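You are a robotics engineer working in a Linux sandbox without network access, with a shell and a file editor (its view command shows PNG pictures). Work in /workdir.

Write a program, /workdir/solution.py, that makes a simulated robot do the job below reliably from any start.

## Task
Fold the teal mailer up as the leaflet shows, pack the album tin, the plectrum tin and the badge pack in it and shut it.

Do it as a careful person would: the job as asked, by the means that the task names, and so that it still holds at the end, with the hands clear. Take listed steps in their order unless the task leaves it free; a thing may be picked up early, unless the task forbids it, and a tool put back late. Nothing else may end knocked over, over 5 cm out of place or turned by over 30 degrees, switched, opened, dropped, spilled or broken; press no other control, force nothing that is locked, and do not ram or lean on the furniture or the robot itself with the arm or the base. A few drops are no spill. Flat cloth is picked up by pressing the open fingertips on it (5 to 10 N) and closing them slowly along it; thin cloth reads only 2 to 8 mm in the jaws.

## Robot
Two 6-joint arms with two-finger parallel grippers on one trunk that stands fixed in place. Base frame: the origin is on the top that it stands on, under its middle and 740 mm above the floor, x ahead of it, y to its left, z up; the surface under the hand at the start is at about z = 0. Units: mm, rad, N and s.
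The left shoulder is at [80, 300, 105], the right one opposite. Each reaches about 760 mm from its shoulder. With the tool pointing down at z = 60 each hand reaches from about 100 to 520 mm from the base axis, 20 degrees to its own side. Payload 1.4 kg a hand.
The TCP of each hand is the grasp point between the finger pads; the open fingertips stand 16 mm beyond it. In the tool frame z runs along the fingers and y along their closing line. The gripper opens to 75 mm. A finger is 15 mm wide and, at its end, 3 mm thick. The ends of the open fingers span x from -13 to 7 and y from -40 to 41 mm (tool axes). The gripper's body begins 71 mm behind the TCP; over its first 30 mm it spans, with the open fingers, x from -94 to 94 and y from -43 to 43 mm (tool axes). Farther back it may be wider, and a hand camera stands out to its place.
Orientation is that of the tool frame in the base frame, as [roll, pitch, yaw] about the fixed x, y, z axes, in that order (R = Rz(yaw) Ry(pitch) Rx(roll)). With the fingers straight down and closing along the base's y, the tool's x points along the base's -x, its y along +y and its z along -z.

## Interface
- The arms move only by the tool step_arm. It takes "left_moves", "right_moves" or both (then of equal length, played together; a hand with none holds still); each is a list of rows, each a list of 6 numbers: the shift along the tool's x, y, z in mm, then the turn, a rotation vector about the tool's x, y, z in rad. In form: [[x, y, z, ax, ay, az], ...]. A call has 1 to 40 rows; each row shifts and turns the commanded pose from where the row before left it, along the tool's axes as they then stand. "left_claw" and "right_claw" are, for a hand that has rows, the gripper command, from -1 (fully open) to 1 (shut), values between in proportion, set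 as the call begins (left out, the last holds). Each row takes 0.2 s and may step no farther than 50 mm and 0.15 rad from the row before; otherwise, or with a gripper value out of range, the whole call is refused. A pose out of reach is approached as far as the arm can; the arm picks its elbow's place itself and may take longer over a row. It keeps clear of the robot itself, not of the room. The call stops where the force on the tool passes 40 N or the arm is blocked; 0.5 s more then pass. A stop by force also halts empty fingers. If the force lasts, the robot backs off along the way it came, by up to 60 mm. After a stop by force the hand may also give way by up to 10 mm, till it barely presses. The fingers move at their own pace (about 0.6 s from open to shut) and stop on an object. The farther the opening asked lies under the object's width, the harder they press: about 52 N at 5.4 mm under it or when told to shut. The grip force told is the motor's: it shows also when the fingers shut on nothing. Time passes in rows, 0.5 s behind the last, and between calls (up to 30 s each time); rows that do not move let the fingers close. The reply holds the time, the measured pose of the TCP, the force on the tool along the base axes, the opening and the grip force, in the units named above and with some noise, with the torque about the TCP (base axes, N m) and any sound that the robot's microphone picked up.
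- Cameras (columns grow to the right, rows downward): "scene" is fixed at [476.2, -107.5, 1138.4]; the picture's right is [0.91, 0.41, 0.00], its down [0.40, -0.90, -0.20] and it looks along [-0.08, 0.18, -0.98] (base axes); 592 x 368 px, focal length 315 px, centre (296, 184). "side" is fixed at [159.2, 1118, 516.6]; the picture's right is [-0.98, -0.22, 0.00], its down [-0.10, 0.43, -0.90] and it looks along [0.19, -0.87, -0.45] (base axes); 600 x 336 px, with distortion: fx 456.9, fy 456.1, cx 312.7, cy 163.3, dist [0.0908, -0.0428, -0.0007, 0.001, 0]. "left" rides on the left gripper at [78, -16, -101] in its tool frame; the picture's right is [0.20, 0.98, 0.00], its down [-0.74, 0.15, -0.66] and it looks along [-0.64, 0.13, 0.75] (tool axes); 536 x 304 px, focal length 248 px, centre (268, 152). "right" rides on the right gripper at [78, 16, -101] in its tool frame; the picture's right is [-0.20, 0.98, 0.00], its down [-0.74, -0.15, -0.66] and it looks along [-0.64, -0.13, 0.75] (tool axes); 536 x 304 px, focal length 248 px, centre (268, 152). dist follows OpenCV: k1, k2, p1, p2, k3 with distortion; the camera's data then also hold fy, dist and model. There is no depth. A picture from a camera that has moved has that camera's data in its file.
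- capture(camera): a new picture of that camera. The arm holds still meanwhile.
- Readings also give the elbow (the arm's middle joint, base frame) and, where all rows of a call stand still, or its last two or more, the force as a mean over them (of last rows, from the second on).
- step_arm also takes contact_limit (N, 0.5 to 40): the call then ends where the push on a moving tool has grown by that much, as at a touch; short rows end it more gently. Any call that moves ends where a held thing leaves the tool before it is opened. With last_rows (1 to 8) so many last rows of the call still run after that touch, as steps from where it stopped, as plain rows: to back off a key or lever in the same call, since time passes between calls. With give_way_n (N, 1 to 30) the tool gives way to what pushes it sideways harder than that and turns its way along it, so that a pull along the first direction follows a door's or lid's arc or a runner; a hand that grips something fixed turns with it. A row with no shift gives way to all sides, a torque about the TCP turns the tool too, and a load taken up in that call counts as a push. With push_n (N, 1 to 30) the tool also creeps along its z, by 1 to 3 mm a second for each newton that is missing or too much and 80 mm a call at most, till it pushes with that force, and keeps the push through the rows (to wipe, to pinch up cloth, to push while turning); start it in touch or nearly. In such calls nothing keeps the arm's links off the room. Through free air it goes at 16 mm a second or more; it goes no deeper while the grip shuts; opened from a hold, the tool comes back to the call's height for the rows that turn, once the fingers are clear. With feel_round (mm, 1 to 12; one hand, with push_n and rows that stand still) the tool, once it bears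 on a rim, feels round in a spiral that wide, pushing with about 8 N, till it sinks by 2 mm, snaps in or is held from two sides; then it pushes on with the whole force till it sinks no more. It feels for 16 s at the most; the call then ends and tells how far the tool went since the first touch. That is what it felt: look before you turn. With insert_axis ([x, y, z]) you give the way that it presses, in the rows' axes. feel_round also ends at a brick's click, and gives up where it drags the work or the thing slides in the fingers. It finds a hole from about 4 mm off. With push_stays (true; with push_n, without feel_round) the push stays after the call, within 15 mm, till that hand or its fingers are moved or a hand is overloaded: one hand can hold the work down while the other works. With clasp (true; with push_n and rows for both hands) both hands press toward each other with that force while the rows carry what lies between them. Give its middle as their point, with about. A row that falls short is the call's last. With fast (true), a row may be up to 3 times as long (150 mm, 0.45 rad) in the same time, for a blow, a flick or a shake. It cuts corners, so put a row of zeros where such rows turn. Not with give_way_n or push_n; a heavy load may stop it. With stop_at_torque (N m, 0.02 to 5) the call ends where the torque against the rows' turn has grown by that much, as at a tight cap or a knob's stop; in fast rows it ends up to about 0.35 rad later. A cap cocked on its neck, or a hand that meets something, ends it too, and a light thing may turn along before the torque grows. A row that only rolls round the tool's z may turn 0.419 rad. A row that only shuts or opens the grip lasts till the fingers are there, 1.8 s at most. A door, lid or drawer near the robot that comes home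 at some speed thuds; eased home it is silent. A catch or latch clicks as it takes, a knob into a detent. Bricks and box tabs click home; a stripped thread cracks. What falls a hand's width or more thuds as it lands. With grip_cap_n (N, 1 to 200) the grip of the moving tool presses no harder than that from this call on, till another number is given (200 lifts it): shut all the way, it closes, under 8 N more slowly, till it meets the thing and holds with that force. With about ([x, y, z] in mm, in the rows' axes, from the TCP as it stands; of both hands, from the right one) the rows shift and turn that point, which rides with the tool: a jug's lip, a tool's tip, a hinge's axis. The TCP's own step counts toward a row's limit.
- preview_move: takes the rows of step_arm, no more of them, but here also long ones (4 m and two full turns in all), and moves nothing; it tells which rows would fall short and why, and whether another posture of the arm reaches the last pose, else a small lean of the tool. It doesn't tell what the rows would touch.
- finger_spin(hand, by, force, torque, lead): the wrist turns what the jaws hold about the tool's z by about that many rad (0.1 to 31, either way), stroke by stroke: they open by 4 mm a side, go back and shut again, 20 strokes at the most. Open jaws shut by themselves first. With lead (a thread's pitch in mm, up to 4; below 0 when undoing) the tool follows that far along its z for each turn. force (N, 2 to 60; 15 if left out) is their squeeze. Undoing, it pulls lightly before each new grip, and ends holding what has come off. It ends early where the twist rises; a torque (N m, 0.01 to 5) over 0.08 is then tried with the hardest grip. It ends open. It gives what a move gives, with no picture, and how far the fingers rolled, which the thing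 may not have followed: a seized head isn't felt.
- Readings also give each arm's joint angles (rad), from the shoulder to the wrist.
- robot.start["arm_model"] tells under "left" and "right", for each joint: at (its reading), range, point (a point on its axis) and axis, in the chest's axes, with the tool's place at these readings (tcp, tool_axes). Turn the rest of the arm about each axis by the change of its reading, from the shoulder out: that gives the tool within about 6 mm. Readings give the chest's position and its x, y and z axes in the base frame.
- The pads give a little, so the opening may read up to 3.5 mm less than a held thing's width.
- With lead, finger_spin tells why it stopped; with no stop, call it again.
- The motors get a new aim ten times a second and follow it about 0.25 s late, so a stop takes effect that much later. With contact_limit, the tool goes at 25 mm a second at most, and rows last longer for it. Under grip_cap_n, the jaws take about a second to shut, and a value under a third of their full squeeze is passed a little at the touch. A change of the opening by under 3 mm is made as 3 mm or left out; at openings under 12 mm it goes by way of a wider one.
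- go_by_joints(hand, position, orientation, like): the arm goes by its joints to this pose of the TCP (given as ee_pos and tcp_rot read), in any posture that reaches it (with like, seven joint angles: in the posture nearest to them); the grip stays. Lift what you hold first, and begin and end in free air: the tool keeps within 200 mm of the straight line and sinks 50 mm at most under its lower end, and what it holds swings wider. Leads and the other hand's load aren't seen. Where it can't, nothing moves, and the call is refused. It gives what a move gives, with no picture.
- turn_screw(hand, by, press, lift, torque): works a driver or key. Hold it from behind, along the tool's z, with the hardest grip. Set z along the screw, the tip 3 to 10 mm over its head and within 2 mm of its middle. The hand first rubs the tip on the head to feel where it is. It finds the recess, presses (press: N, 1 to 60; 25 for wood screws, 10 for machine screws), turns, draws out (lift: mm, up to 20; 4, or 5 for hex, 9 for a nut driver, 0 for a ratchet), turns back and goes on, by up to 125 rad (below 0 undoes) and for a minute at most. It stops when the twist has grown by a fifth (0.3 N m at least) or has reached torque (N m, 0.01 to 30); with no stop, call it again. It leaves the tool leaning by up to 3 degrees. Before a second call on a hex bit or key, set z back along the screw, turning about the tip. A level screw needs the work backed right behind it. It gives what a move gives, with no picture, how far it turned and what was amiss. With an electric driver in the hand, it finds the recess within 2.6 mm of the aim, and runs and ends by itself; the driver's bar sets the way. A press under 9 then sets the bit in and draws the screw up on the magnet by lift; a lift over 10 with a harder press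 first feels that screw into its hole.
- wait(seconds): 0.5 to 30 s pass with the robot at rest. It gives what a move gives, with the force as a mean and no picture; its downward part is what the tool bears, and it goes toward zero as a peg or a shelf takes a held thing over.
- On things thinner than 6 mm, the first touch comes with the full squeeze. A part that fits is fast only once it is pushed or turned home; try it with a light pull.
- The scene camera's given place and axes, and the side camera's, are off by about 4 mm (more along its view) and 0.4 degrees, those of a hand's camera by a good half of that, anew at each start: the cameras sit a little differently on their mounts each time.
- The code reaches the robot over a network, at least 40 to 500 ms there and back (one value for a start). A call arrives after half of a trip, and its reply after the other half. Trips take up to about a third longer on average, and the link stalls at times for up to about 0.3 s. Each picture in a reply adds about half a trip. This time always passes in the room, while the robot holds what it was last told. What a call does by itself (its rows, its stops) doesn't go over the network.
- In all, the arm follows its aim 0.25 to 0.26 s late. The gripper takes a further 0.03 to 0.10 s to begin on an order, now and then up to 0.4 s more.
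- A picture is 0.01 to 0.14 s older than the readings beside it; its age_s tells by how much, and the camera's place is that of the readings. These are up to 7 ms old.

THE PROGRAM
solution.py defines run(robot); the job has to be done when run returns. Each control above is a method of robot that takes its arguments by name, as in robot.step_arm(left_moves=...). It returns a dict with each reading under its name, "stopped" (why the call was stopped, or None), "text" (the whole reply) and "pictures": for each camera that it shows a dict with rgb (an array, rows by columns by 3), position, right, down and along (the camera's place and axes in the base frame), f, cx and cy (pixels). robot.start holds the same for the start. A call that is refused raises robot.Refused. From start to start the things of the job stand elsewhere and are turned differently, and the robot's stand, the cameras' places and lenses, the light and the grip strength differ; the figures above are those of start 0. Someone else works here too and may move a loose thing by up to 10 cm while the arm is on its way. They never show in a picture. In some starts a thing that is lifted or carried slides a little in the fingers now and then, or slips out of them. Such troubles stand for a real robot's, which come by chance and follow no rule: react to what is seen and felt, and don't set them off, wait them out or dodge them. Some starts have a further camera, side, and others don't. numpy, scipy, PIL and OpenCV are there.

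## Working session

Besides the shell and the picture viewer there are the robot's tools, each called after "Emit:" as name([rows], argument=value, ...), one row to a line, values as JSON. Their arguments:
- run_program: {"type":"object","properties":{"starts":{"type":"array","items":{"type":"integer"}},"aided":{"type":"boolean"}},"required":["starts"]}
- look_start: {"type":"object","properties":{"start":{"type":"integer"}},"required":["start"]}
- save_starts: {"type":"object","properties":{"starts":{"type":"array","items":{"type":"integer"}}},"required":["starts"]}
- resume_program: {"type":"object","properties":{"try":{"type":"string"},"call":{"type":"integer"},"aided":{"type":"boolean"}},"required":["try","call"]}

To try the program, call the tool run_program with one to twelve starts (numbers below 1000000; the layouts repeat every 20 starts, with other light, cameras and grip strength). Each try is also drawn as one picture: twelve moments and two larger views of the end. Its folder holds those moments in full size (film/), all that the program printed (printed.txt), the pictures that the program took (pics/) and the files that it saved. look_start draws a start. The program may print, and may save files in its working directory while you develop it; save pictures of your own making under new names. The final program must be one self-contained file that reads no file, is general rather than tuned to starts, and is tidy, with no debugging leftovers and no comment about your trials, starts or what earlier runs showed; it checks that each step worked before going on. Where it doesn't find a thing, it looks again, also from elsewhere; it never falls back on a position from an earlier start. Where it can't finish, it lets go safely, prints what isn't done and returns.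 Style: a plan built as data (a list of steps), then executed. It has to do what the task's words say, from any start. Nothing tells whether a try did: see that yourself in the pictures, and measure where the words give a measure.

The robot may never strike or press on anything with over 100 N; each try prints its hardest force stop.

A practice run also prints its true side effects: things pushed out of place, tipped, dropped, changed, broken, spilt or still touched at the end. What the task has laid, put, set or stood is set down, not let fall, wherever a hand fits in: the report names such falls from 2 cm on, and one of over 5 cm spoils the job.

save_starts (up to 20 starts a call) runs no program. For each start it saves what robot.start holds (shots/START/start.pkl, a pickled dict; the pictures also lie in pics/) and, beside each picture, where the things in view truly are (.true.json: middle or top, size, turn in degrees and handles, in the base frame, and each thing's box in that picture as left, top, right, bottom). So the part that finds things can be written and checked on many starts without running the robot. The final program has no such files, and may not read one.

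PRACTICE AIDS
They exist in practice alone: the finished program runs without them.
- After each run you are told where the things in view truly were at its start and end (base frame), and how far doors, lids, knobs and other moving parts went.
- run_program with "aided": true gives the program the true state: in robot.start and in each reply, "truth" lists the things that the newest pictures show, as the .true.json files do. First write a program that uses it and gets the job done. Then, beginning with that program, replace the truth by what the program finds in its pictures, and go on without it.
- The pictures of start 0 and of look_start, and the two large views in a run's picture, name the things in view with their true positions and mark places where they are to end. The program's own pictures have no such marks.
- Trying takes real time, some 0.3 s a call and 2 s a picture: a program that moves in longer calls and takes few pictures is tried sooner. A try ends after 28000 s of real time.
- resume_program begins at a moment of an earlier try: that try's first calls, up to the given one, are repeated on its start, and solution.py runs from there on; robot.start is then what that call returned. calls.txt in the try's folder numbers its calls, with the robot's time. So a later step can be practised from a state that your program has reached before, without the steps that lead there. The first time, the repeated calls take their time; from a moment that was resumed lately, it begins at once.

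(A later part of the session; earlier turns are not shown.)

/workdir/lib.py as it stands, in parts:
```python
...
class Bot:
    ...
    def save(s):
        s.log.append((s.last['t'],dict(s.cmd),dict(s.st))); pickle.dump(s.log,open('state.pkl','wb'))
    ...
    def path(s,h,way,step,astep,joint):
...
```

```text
truly, at the start (base frame, mm): teal mailer middle [213.0, 84.0, 2.0], turned -88.0 degrees; album tin middle [390.0, -226.0, 8.0], turned -145.0 degrees; teal mailer inside top [217.0, 84.0, 3.0], turned -88.0 degrees; plectrum tin middle [542.0, -287.0, 8.0], turned -101.0 degrees; badge pack middle [487.0, -135.0, 8.0], turned 1.0 degrees; teal mailer left lid wing middle [398.0, 205.0, 2.0], turned to 0.0 degrees (shut 90.0, open 0.0); teal mailer left back ear middle [302.0, 209.0, 2.0], turned to 0.0 degrees (shut 90.0, open 0.0); teal mailer left inner wall middle [205.0, 298.0, 2.0], turned to 0.0 degrees (shut 90.0, open 0.0); teal mailer left wall top middle [206.0, 259.0, 2.0], turned to 0.0 degrees (shut 90.0, open 0.0); teal mailer lid middle [402.0, 91.0, 2.0], turned to -0.0 degrees (shut 90.0, open 0.0); teal mailer left outer wall middle [208.0, 219.0, 2.0], turned to -0.0 degrees (shut 90.0, open 0.0); teal mailer tuck flap middle [492.0, 94.0, 2.0], turned to -0.0 degrees (shut 90.0, open 0.0); teal mailer back wall middle [308.0, 87.0, 2.0], turned to -0.0 degrees (shut 90.0, open 0.0); teal mailer right inner wall middle [220.0, -130.0, 2.0], turned to 0.0 degrees (shut 90.0, open 0.0); teal mailer right lid wing middle [406.0, -23.0, 2.0], turned to 0.0 degrees (shut 90.0, open 0.0); teal mailer right wall top middle [219.0, -91.0, 2.0], turned to 0.0 degrees (shut 90.0, open 0.0)
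truly, at the end (base frame, mm): teal mailer middle [315.0, -24.0, 2.0], turned -89.0 degrees; album tin middle [323.0, -28.0, 11.0], turned -179.0 degrees; teal mailer inside top [319.0, -24.0, 3.0], turned -89.0 degrees; plectrum tin middle [325.0, -27.0, 27.0], turned -179.0 degrees; badge pack middle [325.0, -26.0, 43.0], turned 2.0 degrees; teal mailer right wall top middle [316.0, -119.0, 75.0], turned to 79.7 degrees (shut 90.0, open 0.0); teal mailer right front ear middle [283.0, -120.0, 37.0], turned to 89.5 degrees (shut 90.0, open 0.0); teal mailer right outer wall middle [316.0, -122.0, 38.0], turned to 89.7 degrees (shut 90.0, open 0.0); teal mailer right inner wall middle [316.0, -115.0, 40.0], turned to 99.6 degrees (shut 90.0, open 0.0); teal mailer right lid wing middle [317.0, -111.0, 45.0], turned to 89.2 degrees (shut 90.0, open 0.0); mailer leaflet middle [629.0, 505.0, 133.0], turned -90.0 degrees; teal mailer right back ear middle [348.0, -119.0, 36.0], turned to 89.5 degrees (shut 90.0, open 0.0); teal mailer left wall top middle [313.0, 71.0, 75.0], turned to 81.3 degrees (shut 90.0, open 0.0); teal mailer left outer wall middle [313.0, 74.0, 38.0], turned to 89.7 degrees (shut 90.0, open 0.0); teal mailer left front ear middle [281.0, 71.0, 37.0], turned to 89.5 degrees (shut 90.0, open 0.0); teal mailer left inner wall middle [313.0, 67.0, 40.0], turned to 98.1 degrees (shut 90.0, open 0.0)
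truly, parts that move: teal mailer left lid wing turns from 90 (shut) to 0 (open) degrees: 0 at the start, -5.1 to 172 on the way, 103.2 at the end; teal mailer left back ear turns from 90 (shut) to 0 (open) degrees: 0 at the start, -33.5 to 156.5 on the way, 89.5 at the end; teal mailer left inner wall turns from 90 (shut) to 0 (open) degrees: 0 at the start, -0.2 to 108 on the way, 98.1 at the end; teal mailer left wall top turns from 90 (shut) to 0 (open) degrees: 0 at the start, 0 to 98.2 on the way, 81.3 at the end; teal mailer lid turns from 90 (shut) to 0 (open) degrees: -0 at the start, -1.6 to 91.3 on the way, 91.3 at the end; teal mailer left outer wall turns from 90 (shut) to 0 (open) degrees: -0 at the start, -0.1 to 90.3 on the way, 89.7 at the end; teal mailer tuck flap turns from 90 (shut) to 0 (open) degrees: -0 at the start, -0 to 121.4 on the way, 88.4 at the end; teal mailer back wall turns from 90 (shut) to 0 (open) degrees: -0 at the start, -0.1 to 150.3 on the way, 91 at the end
The mailer is folded, packed and shut.

start 101: the program ran to its end; ended at 893 s after 530 calls; force stops 0; side effects: none; picture: runs/074_start101/film.png
truly, at the start (base frame, mm): teal mailer middle [294.0, 111.0, 2.0], turned 75.0 degrees; album tin middle [399.0, -215.0, 8.0], turned 30.0 degrees; teal mailer inside top [290.0, 112.0, 3.0], turned 75.0 degrees; plectrum tin middle [449.0, -325.0, 8.0], turned 87.0 degrees; badge pack middle [525.0, -218.0, 8.0], turned 129.0 degrees; teal mailer right inner wall middle [348.0, 318.0, 2.0], turned to 0.0 degrees (shut 90.0, open 0.0); teal mailer right wall top middle [338.0, 280.0, 2.0], turned to 0.0 degrees (shut 90.0, open 0.0); teal mailer right outer wall middle [328.0, 241.0,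 2.0], turned to -0.0 degrees (shut 90.0, open 0.0); teal mailer right front ear middle [416.0, 204.0, 2.0], turned to -0.0 degrees (shut 90.0, open 0.0); teal mailer right back ear middle [233.0, 252.0, 2.0], turned to 0.0 degrees (shut 90.0, open 0.0); teal mailer front wall middle [386.0, 87.0, 2.0], turned to 0.0 degrees (shut 90.0, open 0.0); teal mailer back wall middle [201.0, 135.0, 2.0], turned to -0.0 degrees (shut 90.0, open 0.0); teal mailer left inner wall middle [240.0, -96.0, 2.0], turned to 0.0 degrees (shut 90.0, open 0.0); teal mailer right lid wing middle [140.0, 269.0, 2.0], turned to 0.0 degrees (shut 90.0, open 0.0); teal mailer left front ear middle [354.0, -30.0, 2.0], turned to -0.0 degrees (shut 90.0, open 0.0); teal mailer left wall top middle [250.0, -58.0, 2.0], turned to 0.0 degrees (shut 90.0, open 0.0)
truly, at the end (base frame, mm): teal mailer middle [330.0, -25.0, 2.0], turned -88.0 degrees; album tin middle [338.0, -24.0, 11.0], turned 2.0 degrees; teal mailer inside top [334.0, -25.0, 3.0], turned -88.0 degrees; plectrum tin middle [340.0, -22.0, 27.0], turned 2.0 degrees; badge pack middle [341.0, -24.0, 43.0], turned -178.0 degrees; teal mailer right wall top middle [332.0, -120.0, 75.0], turned to 80.3 degrees (shut 90.0, open 0.0); teal mailer right front ear middle [299.0, -121.0, 37.0], turned to 89.5 degrees (shut 90.0, open 0.0); teal mailer right outer wall middle [332.0, -124.0, 38.0], turned to 89.7 degrees (shut 90.0, open 0.0); teal mailer right inner wall middle [332.0, -117.0, 40.0], turned to 99.1 degrees (shut 90.0, open 0.0); teal mailer right lid wing middle [333.0, -112.0, 45.0], turned to 89.2 degrees (shut 90.0, open 0.0); teal mailer right back ear middle [364.0, -119.0, 36.0], turned to 89.5 degrees (shut 90.0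, open 0.0); mailer leaflet middle [629.0, 505.0, 133.0], turned -90.0 degrees; teal mailer left wall top middle [327.0, 70.0, 75.0], turned to 81.6 degrees (shut 90.0, open 0.0); teal mailer left outer wall middle [327.0, 73.0, 38.0], turned to 89.7 degrees (shut 90.0, open 0.0); teal mailer left front ear middle [294.0, 69.0, 37.0], turned to 89.5 degrees (shut 90.0, open 0.0); teal mailer left inner wall middle [327.0, 66.0, 40.0], turned to 97.8 degrees (shut 90.0, open 0.0)
truly, parts that move: teal mailer right inner wall turns from 90 (shut) to 0 (open) degrees: 0 at the start, -0.1 to 111.3 on the way, 99.1 at the end; teal mailer right wall top turns from 90 (shut) to 0 (open) degrees: 0 at the start, 0 to 96.4 on the way, 80.3 at the end; teal mailer right outer wall turns from 90 (shut) to 0 (open) degrees: -0 at the start, -0 to 90.3 on the way, 89.7 at the end; teal mailer right front ear turns from 90 (shut) to 0 (open) degrees: -0 at the start, -33.8 to 166.6 on the way, 89.5 at the end; teal mailer right back ear turns from 90 (shut) to 0 (open) degrees: 0 at the start, -32.9 to 171.8 on the way, 89.5 at the end; teal mailer front wall turns from 90 (shut) to 0 (open) degrees: 0 at the start, 0 to 149.4 on the way, 89.3 at the end; teal mailer back wall turns from 90 (shut) to 0 (open) degrees: -0 at the start, -0 to 150.2 on the way, 91 at the end; teal mailer left inner wall turns from 90 (shut) to 0 (open) degrees: 0 at the start, -0.4 to 105.9 on the way, 97.8 at the end
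Trying to fold in the left back ear: the cameras do not make out the left back ear.
The mailer is folded, packed and shut.

start 102: the program ran to its end; ended at 879 s after 504 calls; force stops 0; side effects: none; picture: runs/074_start102/film.png
truly, at the start (base frame, mm): teal mailer middle [416.0, 39.0, 2.0], turned -93.0 degrees; album tin middle [189.0, -181.0, 8.0], turned 125.0 degrees; teal mailer inside top [420.0, 39.0, 3.0], turned -93.0 degrees; plectrum tin middle [548.0, -227.0, 8.0], turned -93.0 degrees; badge pack middle [302.0, -261.0, 8.0], turned 136.0 degrees; teal mailer left inner wall middle [426.0, 253.0, 2.0], turned to 0.0 degrees (shut 90.0, open 0.0); teal mailer left wall top middle [424.0, 214.0, 2.0], turned to 0.0 degrees (shut 90.0, open 0.0); teal mailer left outer wall middle [423.0, 174.0, 2.0], turned to -0.0 degrees (shut 90.0, open 0.0); teal mailer right inner wall middle [406.0, -175.0, 2.0], turned to 0.0 degrees (shut 90.0, open 0.0); teal mailer left front ear middle [328.0, 165.0, 2.0], turned to -0.0 degrees (shut 90.0, open 0.0); teal mailer right wall top middle [408.0, -135.0, 2.0], turned to 0.0 degrees (shut 90.0, open 0.0); teal mailer left back ear middle [516.0, 156.0, 2.0], turned to 0.0 degrees (shut 90.0, open 0.0); teal mailer right outer wall middle [410.0, -96.0, 2.0], turned to -0.0 degrees (shut 90.0, open 0.0); teal mailer right front ear middle [316.0, -78.0, 2.0], turned to -0.0 degrees (shut 90.0, open 0.0); teal mailer right back ear middle [504.0, -87.0, 2.0], turned to 0.0 degrees (shut 90.0, open 0.0); teal mailer left lid wing middle [611.0, 144.0, 2.0], turned to 0.0 degrees (shut 90.0, open 0.0)
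truly, at the end (base frame, mm): teal mailer middle [320.0, -30.0, 2.0], turned -86.0 degrees; album tin middle [328.0, -29.0, 11.0], turned 3.0 degrees; teal mailer inside top [324.0, -30.0, 3.0], turned -86.0 degrees; plectrum tin middle [331.0, -29.0, 27.0], turned -176.0 degrees; badge pack middle [331.0, -29.0, 43.0], turned -175.0 degrees; teal mailer right wall top middle [326.0, -125.0, 75.0], turned to 80.2 degrees (shut 90.0, open 0.0); teal mailer right front ear middle [294.0, -127.0, 37.0], turned to 89.5 degrees (shut 90.0, open 0.0); teal mailer right outer wall middle [327.0, -128.0, 38.0], turned to 89.7 degrees (shut 90.0, open 0.0); teal mailer right inner wall middle [326.0, -121.0, 40.0], turned to 99.2 degrees (shut 90.0, open 0.0); teal mailer right lid wing middle [327.0, -117.0, 45.0], turned to 89.2 degrees (shut 90.0, open 0.0); teal mailer right back ear middle [358.0, -123.0, 36.0], turned to 89.5 degrees (shut 90.0, open 0.0); mailer leaflet middle [629.0, 505.0, 133.0], turned -90.0 degrees; teal mailer left wall top middle [314.0, 65.0, 75.0], turned to 83.5 degrees (shut 90.0, open 0.0); teal mailer left outer wall middle [314.0, 68.0, 38.0], turned to 89.7 degrees (shut 90.0, open 0.0); teal mailer left front ear middle [281.0, 63.0, 37.0], turned to 89.5 degrees (shut 90.0, open 0.0); teal mailer left inner wall middle [314.0, 61.0, 39.0], turned to 95.9 degrees (shut 90.0, open 0.0)
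truly, parts that move: teal mailer left inner wall turns from 90 (shut) to 0 (open) degrees: 0 at the start, -0.1 to 109.8 on the way, 95.9 at the end; teal mailer left wall top turns from 90 (shut) to 0 (open) degrees: 0 at the start, 0 to 98.2 on the way, 83.5 at the end; teal mailer left outer wall turns from 90 (shut) to 0 (open) degrees: -0 at the start, -0.7 to 90.3 on the way, 89.7 at the end; teal mailer right inner wall turns from 90 (shut) to 0 (open) degrees: 0 at the start, -0.1 to 111.3 on the way, 99.2 at the end; teal mailer left front ear turns from 90 (shut) to 0 (open) degrees: -0 at the start, -44.9 to 168.6 on the way, 89.5 at the end; teal mailer right wall top turns from 90 (shut) to 0 (open) degrees: 0 at the start, 0 to 97.2 on the way, 80.2 at the end; teal mailer left back ear turns from 90 (shut) to 0 (open) degrees: 0 at the start, -33.4 to 153.2 on the way, 89.5 at the end; teal mailer right outer wall turns from 90 (shut) to 0 (open) degrees: -0 at the start, -0 to 90.3 on the way, 89.7 at the end
The mailer is folded, packed and shut.

start 103: the program ran to its end; ended at 981 s after 471 calls; force stops 0; side effects: none; picture: runs/074_start103/film.png
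truly, at the start (base frame, mm): teal mailer middle [217.0, 71.0, 2.0], turned -27.0 degrees; album tin middle [269.0, -165.0, 8.0], turned 141.0 degrees; teal mailer inside top [219.0, 75.0, 3.0], turned -27.0 degrees; plectrum tin middle [581.0, -293.0, 8.0], turned 93.0 degrees; badge pack middle [459.0, -163.0, 8.0], turned -82.0 degrees; teal mailer tuck flap middle [346.0, 319.0, 2.0], turned to -0.0 degrees (shut 90.0, open 0.0); teal mailer right lid wing middle [406.0, 186.0, 2.0], turned to 0.0 degrees (shut 90.0, open 0.0); teal mailer lid middle [304.0, 239.0, 2.0], turned to -0.0 degrees (shut 90.0, open 0.0); teal mailer back wall middle [261.0, 156.0, 2.0], turned to -0.0 degrees (shut 90.0, open 0.0); teal mailer left lid wing middle [203.0, 292.0, 2.0], turned to 0.0 degrees (shut 90.0, open 0.0); teal mailer right back ear middle [368.0, 99.0, 2.0], turned to 0.0 degrees (shut 90.0, open 0.0); mailer leaflet middle [629.0, 455.0, 133.0], turned -90.0 degrees; teal mailer right front ear middle [281.0, -68.0, 2.0], turned to -0.0 degrees (shut 90.0, open 0.0); teal mailer left back ear middle [153.0, 211.0, 2.0], turned to 0.0 degrees (shut 90.0, open 0.0); teal mailer right inner wall middle [407.0, -27.0, 2.0], turned to 0.0 degrees (shut 90.0, open 0.0); teal mailer right wall top middle [372.0, -9.0, 2.0], turned to 0.0 degrees (shut 90.0, open 0.0)
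truly, at the end (base frame, mm): teal mailer middle [313.0, -33.0, 2.0], turned -89.0 degrees; album tin middle [321.0, -30.0, 11.0], turned 180.0 degrees; plectrum tin middle [324.0, -32.0, 27.0], turned -180.0 degrees; badge pack middle [324.0, -30.0, 43.0], turned 1.0 degrees; teal mailer right wall top middle [315.0, -128.0, 75.0], turned to 80.5 degrees (shut 90.0, open 0.0); teal mailer right front ear middle [282.0, -128.0, 37.0], turned to 89.5 degrees (shut 90.0, open 0.0); teal mailer right outer wall middle [315.0, -131.0, 38.0], turned to 89.7 degrees (shut 90.0, open 0.0); teal mailer right inner wall middle [315.0, -124.0, 40.0], turned to 98.9 degrees (shut 90.0, open 0.0); teal mailer right lid wing middle [317.0, -120.0, 45.0], turned to 89.2 degrees (shut 90.0, open 0.0); teal mailer right back ear middle [347.0, -127.0, 36.0], turned to 89.5 degrees (shut 90.0, open 0.0); mailer leaflet middle [629.0, 455.0, 133.0], turned -90.0 degrees; bench video light middle [296.0, 760.0, 257.0], turned 54.0 degrees; teal mailer left wall top middle [311.0, 63.0, 75.0], turned to 80.2 degrees (shut 90.0, open 0.0); teal mailer left outer wall middle [311.0, 66.0, 38.0], turned to 89.7 degrees (shut 90.0, open 0.0); teal mailer left front ear middle [278.0, 62.0, 37.0], turned to 89.5 degrees (shut 90.0, open 0.0); teal mailer left inner wall middle [311.0, 59.0, 40.0], turned to 99.2 degrees (shut 90.0, open 0.0)
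truly, parts that move: teal mailer tuck flap turns from 90 (shut) to 0 (open) degrees: -0 at the start, -0 to 127.4 on the way, 88.4 at the end; teal mailer right lid wing turns from 90 (shut) to 0 (open) degrees: 0 at the start, 0 to 111.1 on the way, 89.2 at the end; teal mailer lid turns from 90 (shut) to 0 (open) degrees: -0 at the start, -5 to 91.3 on the way, 91.3 at the end; teal mailer back wall turns from 90 (shut) to 0 (open) degrees: -0 at the start, -0 to 152.7 on the way, 91 at the end; teal mailer left lid wing turns from 90 (shut) to 0 (open) degrees: 0 at the start, -5.1 to 172 on the way, 103.2 at the end; teal mailer right back ear turns from 90 (shut) to 0 (open) degrees: 0 at the start, -42.6 to 171.9 on the way, 89.5 at the end; teal mailer right front ear turns from 90 (shut) to 0 (open) degrees: -0 at the start, -48.7 to 171.3 on the way, 89.5 at the end; teal mailer left back ear turns from 90 (shut) to 0 (open) degrees: 0 at the start, -42.6 to 154.5 on the way, 89.5 at the end
The mailer is folded, packed and shut.
```

```bash
cd /workdir && ls runs/074_start92 runs/074_start92/film && ls runs/074_start92/pics | tail -40 && grep -n -i "stop" runs/074_start93/calls.txt runs/074_start97/calls.txt | head
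```

```text
runs/074_start92:
calls.txt
film
film.png
pics
printed.txt
solution.py

runs/074_start92/film:
00_0s.png
01_113s.png
02_289s.png
03_389s.png
04_474s.png
05_524s.png
06_592s.png
07_617s.png
08_656s.png
09_692s.png
10_723s.png
11_777s.png
396_scene.json
396_scene.png
398_right.json
398_right.png
400_right.json
400_right.png
406_right.json
406_right.png
407_scene.json
407_scene.png
411_right.json
411_right.png
413_right.json
413_right.png
414_scene.json
414_scene.png
418_left.json
418_left.png
419_scene.json
419_scene.png
425_right.json
425_right.png
426_scene.json
426_scene.png
430_right.json
430_right.png
431_scene.json
431_scene.png
433_right.json
433_right.png
434_scene.json
434_scene.png
446_right.json
446_right.png
447_scene.json
447_scene.png
455_right.json
455_right.png
456_scene.json
456_scene.png
```

View /workdir/runs/074_start92/film.png

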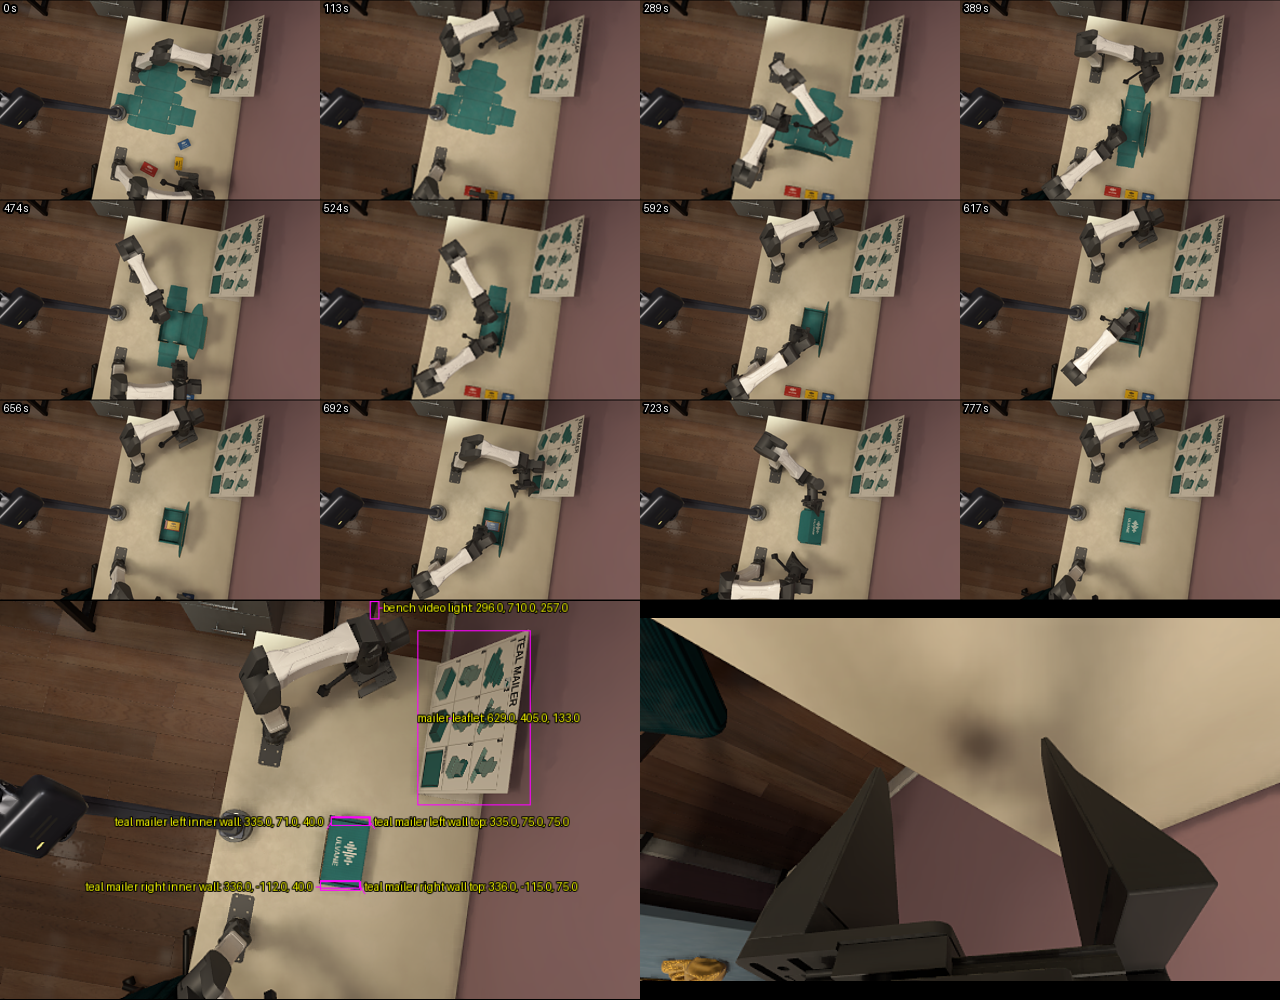

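View /workdir/runs/074_start93/film.png

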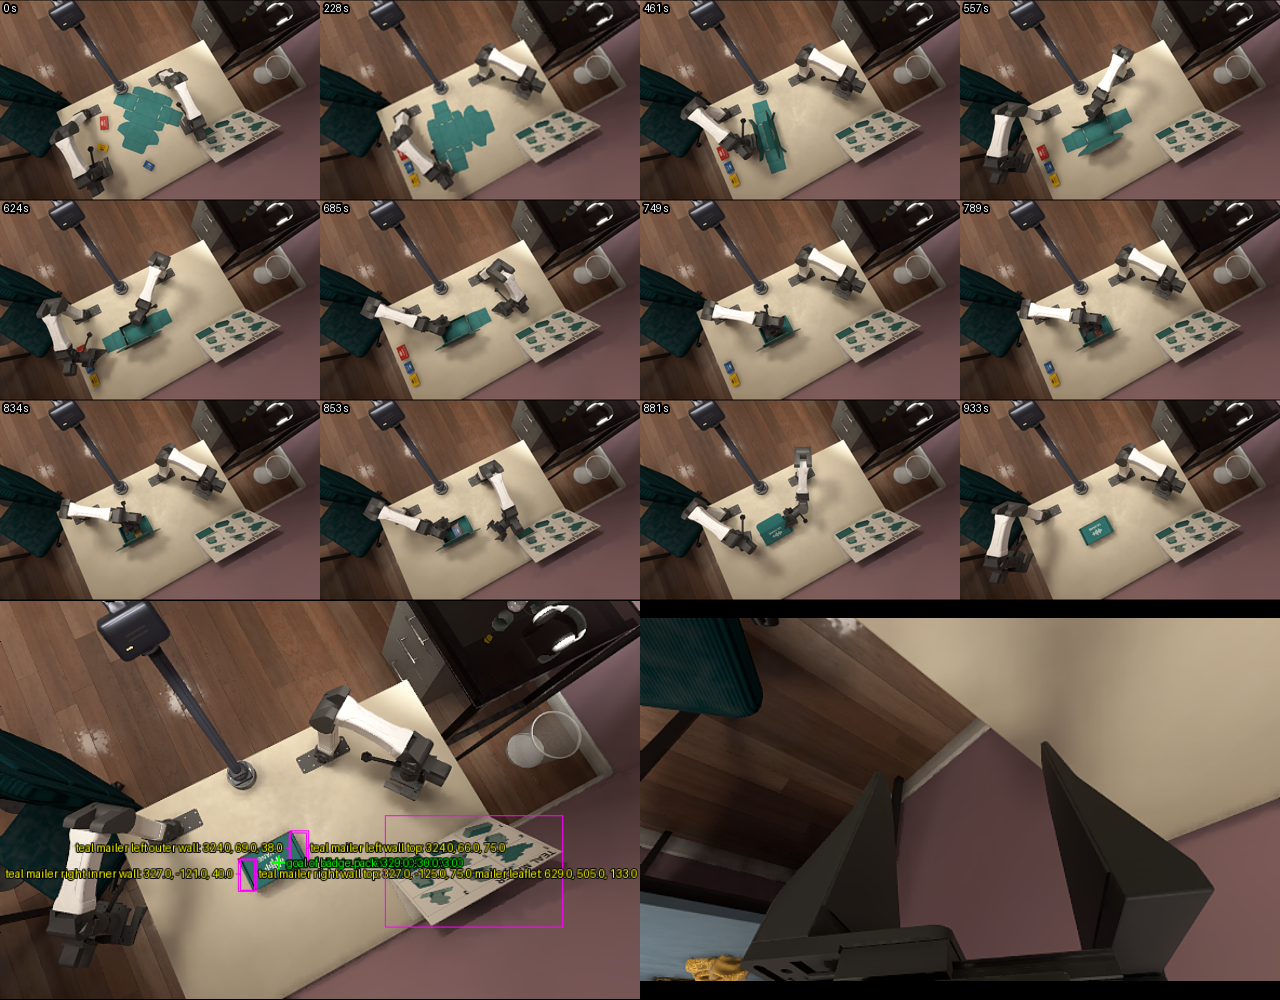

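```bash
cd /workdir && python - <<'EOF'
import glob, json, numpy as np, cv2, sys
sys.path.insert(0,'/workdir')
from PIL import Image, ImageDraw
tiles=[]
for s in range(92,104):
    d=f'runs/074_start{s}'
    last=sorted(glob.glob(d+'/film/*.png'))[-1]
    im=Image.open(last).convert('RGB')
    a=np.array(im); hsv=cv2.cvtColor(a,cv2.COLOR_RGB2HSV)
    t=im.resize((420,int(420*im.height/im.width)))
    ImageDraw.Draw(t).text((4,4),str(s),fill=(255,255,0))
    tiles.append(t)
h=max(t.height for t in tiles)
M=Image.new('RGB',(420*4,h*3))
for i,t in enumerate(tiles): M.paste(t,(420*(i%4),h*(i//4)))
M.save('tmp/ends_074.png')
EOF
head -5 runs/074_start93/calls.txt; wc -l runs/074_start93/calls.txt; grep -n -i -E "force|stop|left the|thud" runs/074_start93/calls.txt | head; echo; grep -n -i -E "force|stop|left the|thud" runs/074_start97/calls.txt | head
```

```text
1 2.2 s step_arm
2 4.5 s step_arm
3 4.6 s capture
4 10.7 s step_arm
5 10.8 s capture
528 runs/074_start93/calls.txt
```

View /workdir/tmp/ends_074.png

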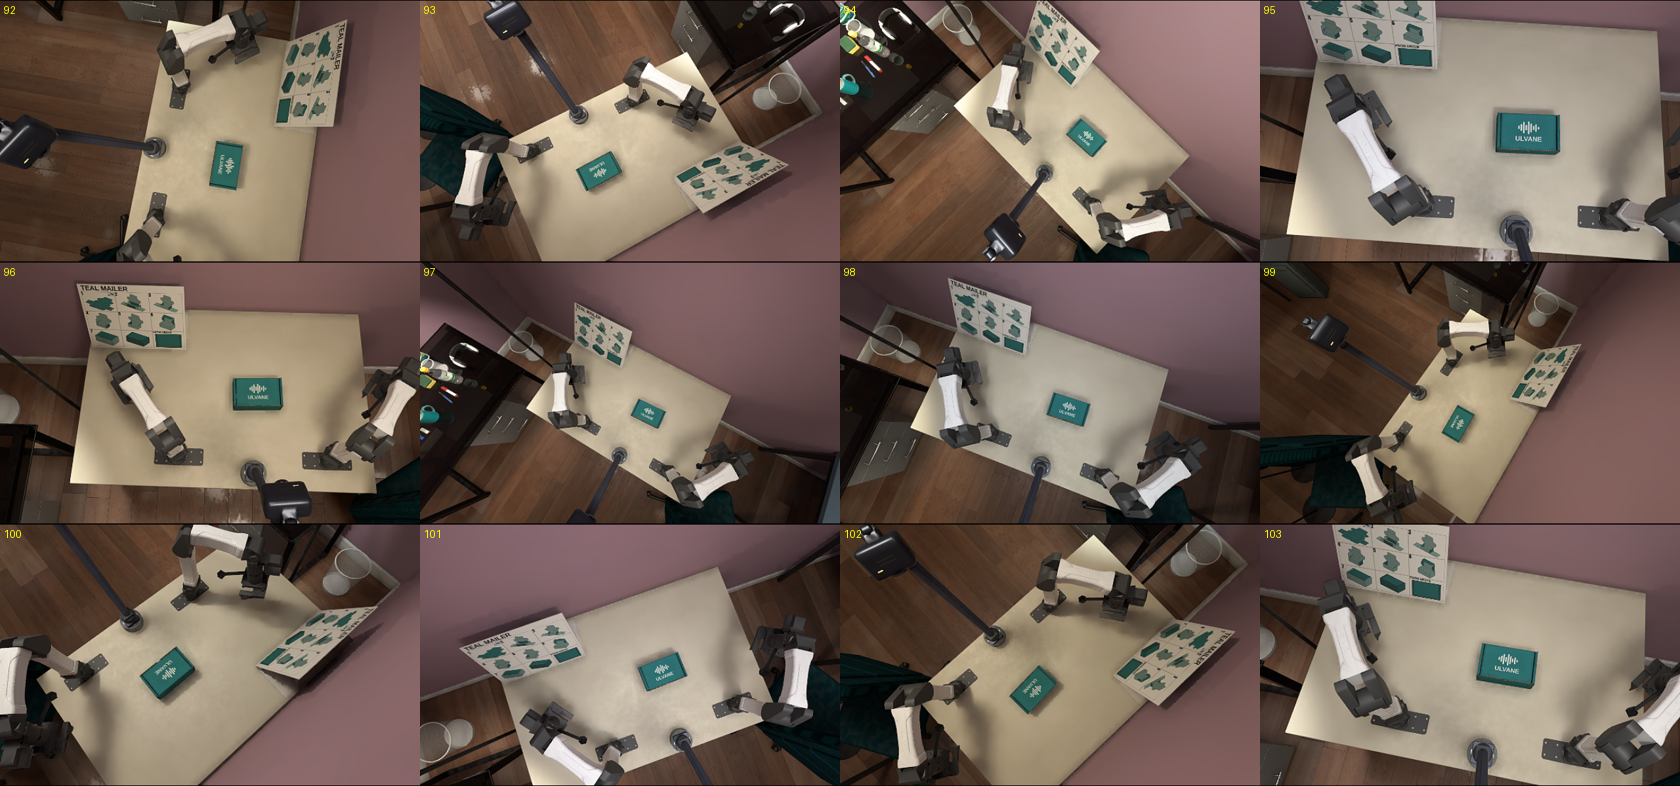

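```bash
cd /workdir && awk '$2>725 && $2<800' runs/074_start93/calls.txt | tr '\n' ';'; echo; ls runs/074_start93/pics | grep png | tail -70 | tr '\n' ' '; cat runs/074_start93/printed.txt
```

```text
401 725.2 s step_arm;402 725.3 s capture;403 725.4 s capture;404 725.7 s capture;405 726.0 s capture;406 729.5 s step_arm;407 729.6 s capture;408 732.0 s step_arm;409 733.4 s step_arm;410 734.6 s step_arm;411 736.9 s step_arm;412 740.9 s step_arm;413 741.0 s capture;414 741.2 s capture;415 744.8 s step_arm;416 745.9 s step_arm;417 748.7 s step_arm;418 748.8 s capture;419 755.5 s step_arm;420 757.1 s step_arm;421 758.5 s step_arm;422 760.2 s step_arm;423 760.3 s capture;424 762.4 s step_arm;425 763.5 s step_arm;426 764.5 s step_arm;427 765.5 s step_arm;428 765.6 s capture;429 766.0 s capture;430 766.3 s capture;431 766.5 s capture;432 768.7 s step_arm;433 768.8 s capture;434 771.1 s step_arm;435 772.6 s step_arm;436 773.8 s step_arm;437 776.0 s step_arm;438 779.1 s step_arm;439 779.3 s capture;440 779.4 s capture;441 783.1 s step_arm;442 784.5 s step_arm;443 786.9 s step_arm;444 787.0 s capture;445 788.2 s step_arm;446 788.3 s capture;447 788.5 s capture;448 788.7 s capture;449 789.0 s capture;450 796.3 s step_arm;451 796.4 s capture;452 798.7 s step_arm;
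356_right.png 357_scene.png 359_right.png 360_scene.png 362_right.png 363_scene.png 366_right.png 367_scene.png 369_right.png 370_scene.png 372_right.png 373_scene.png 391_right.png 392_scene.png 396_right.png 397_scene.png 400_left.png 401_scene.png 403_left.png 404_scene.png 422_left.png 423_scene.png 427_right.png 428_scene.png 429_scene.png 430_scene.png 432_right.png 438_right.png 439_scene.png 443_scene.png 448_right.png 453_right.png 454_scene.png 455_scene.png 456_scene.png 458_right.png 464_right.png 465_scene.png 469_right.png 471_right.png 472_scene.png 473_scene.png 474_scene.png 476_right.png 482_right.png 483_scene.png 487_right.png 489_right.png 490_scene.png 491_scene.png 492_scene.png 494_right.png 500_right.png 501_scene.png 505_right.png 506_scene.png 508_right.png 509_scene.png 513_left.png 514_scene.png 520_right.png 521_scene.png 525_right.png 526_scene.png 528_right.png 529_scene.png 541_right.png 542_scene.png 550_right.png 551_scene.png Trying to pack the album tin: the album tin does not get down into the box.
The mailer is folded, packed and shut.
```

```bash
cd /workdir && python - <<'EOF'
from PIL import Image, ImageDraw
names='432_right 438_right 439_scene 443_scene 448_right 453_right 458_right 464_right 469_right'.split()
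M=Image.new('RGB',(536*3,304*3))
for i,n in enumerate(names):
    im=Image.open(f'runs/074_start93/pics/{n}.png').convert('RGB').resize((536,304))
    ImageDraw.Draw(im).text((4,4),n,fill=(255,255,0)); M.paste(im,(536*(i%3),304*(i//3)))
M.save('tmp/m93.png')
EOF
```

```text
(no output)
```

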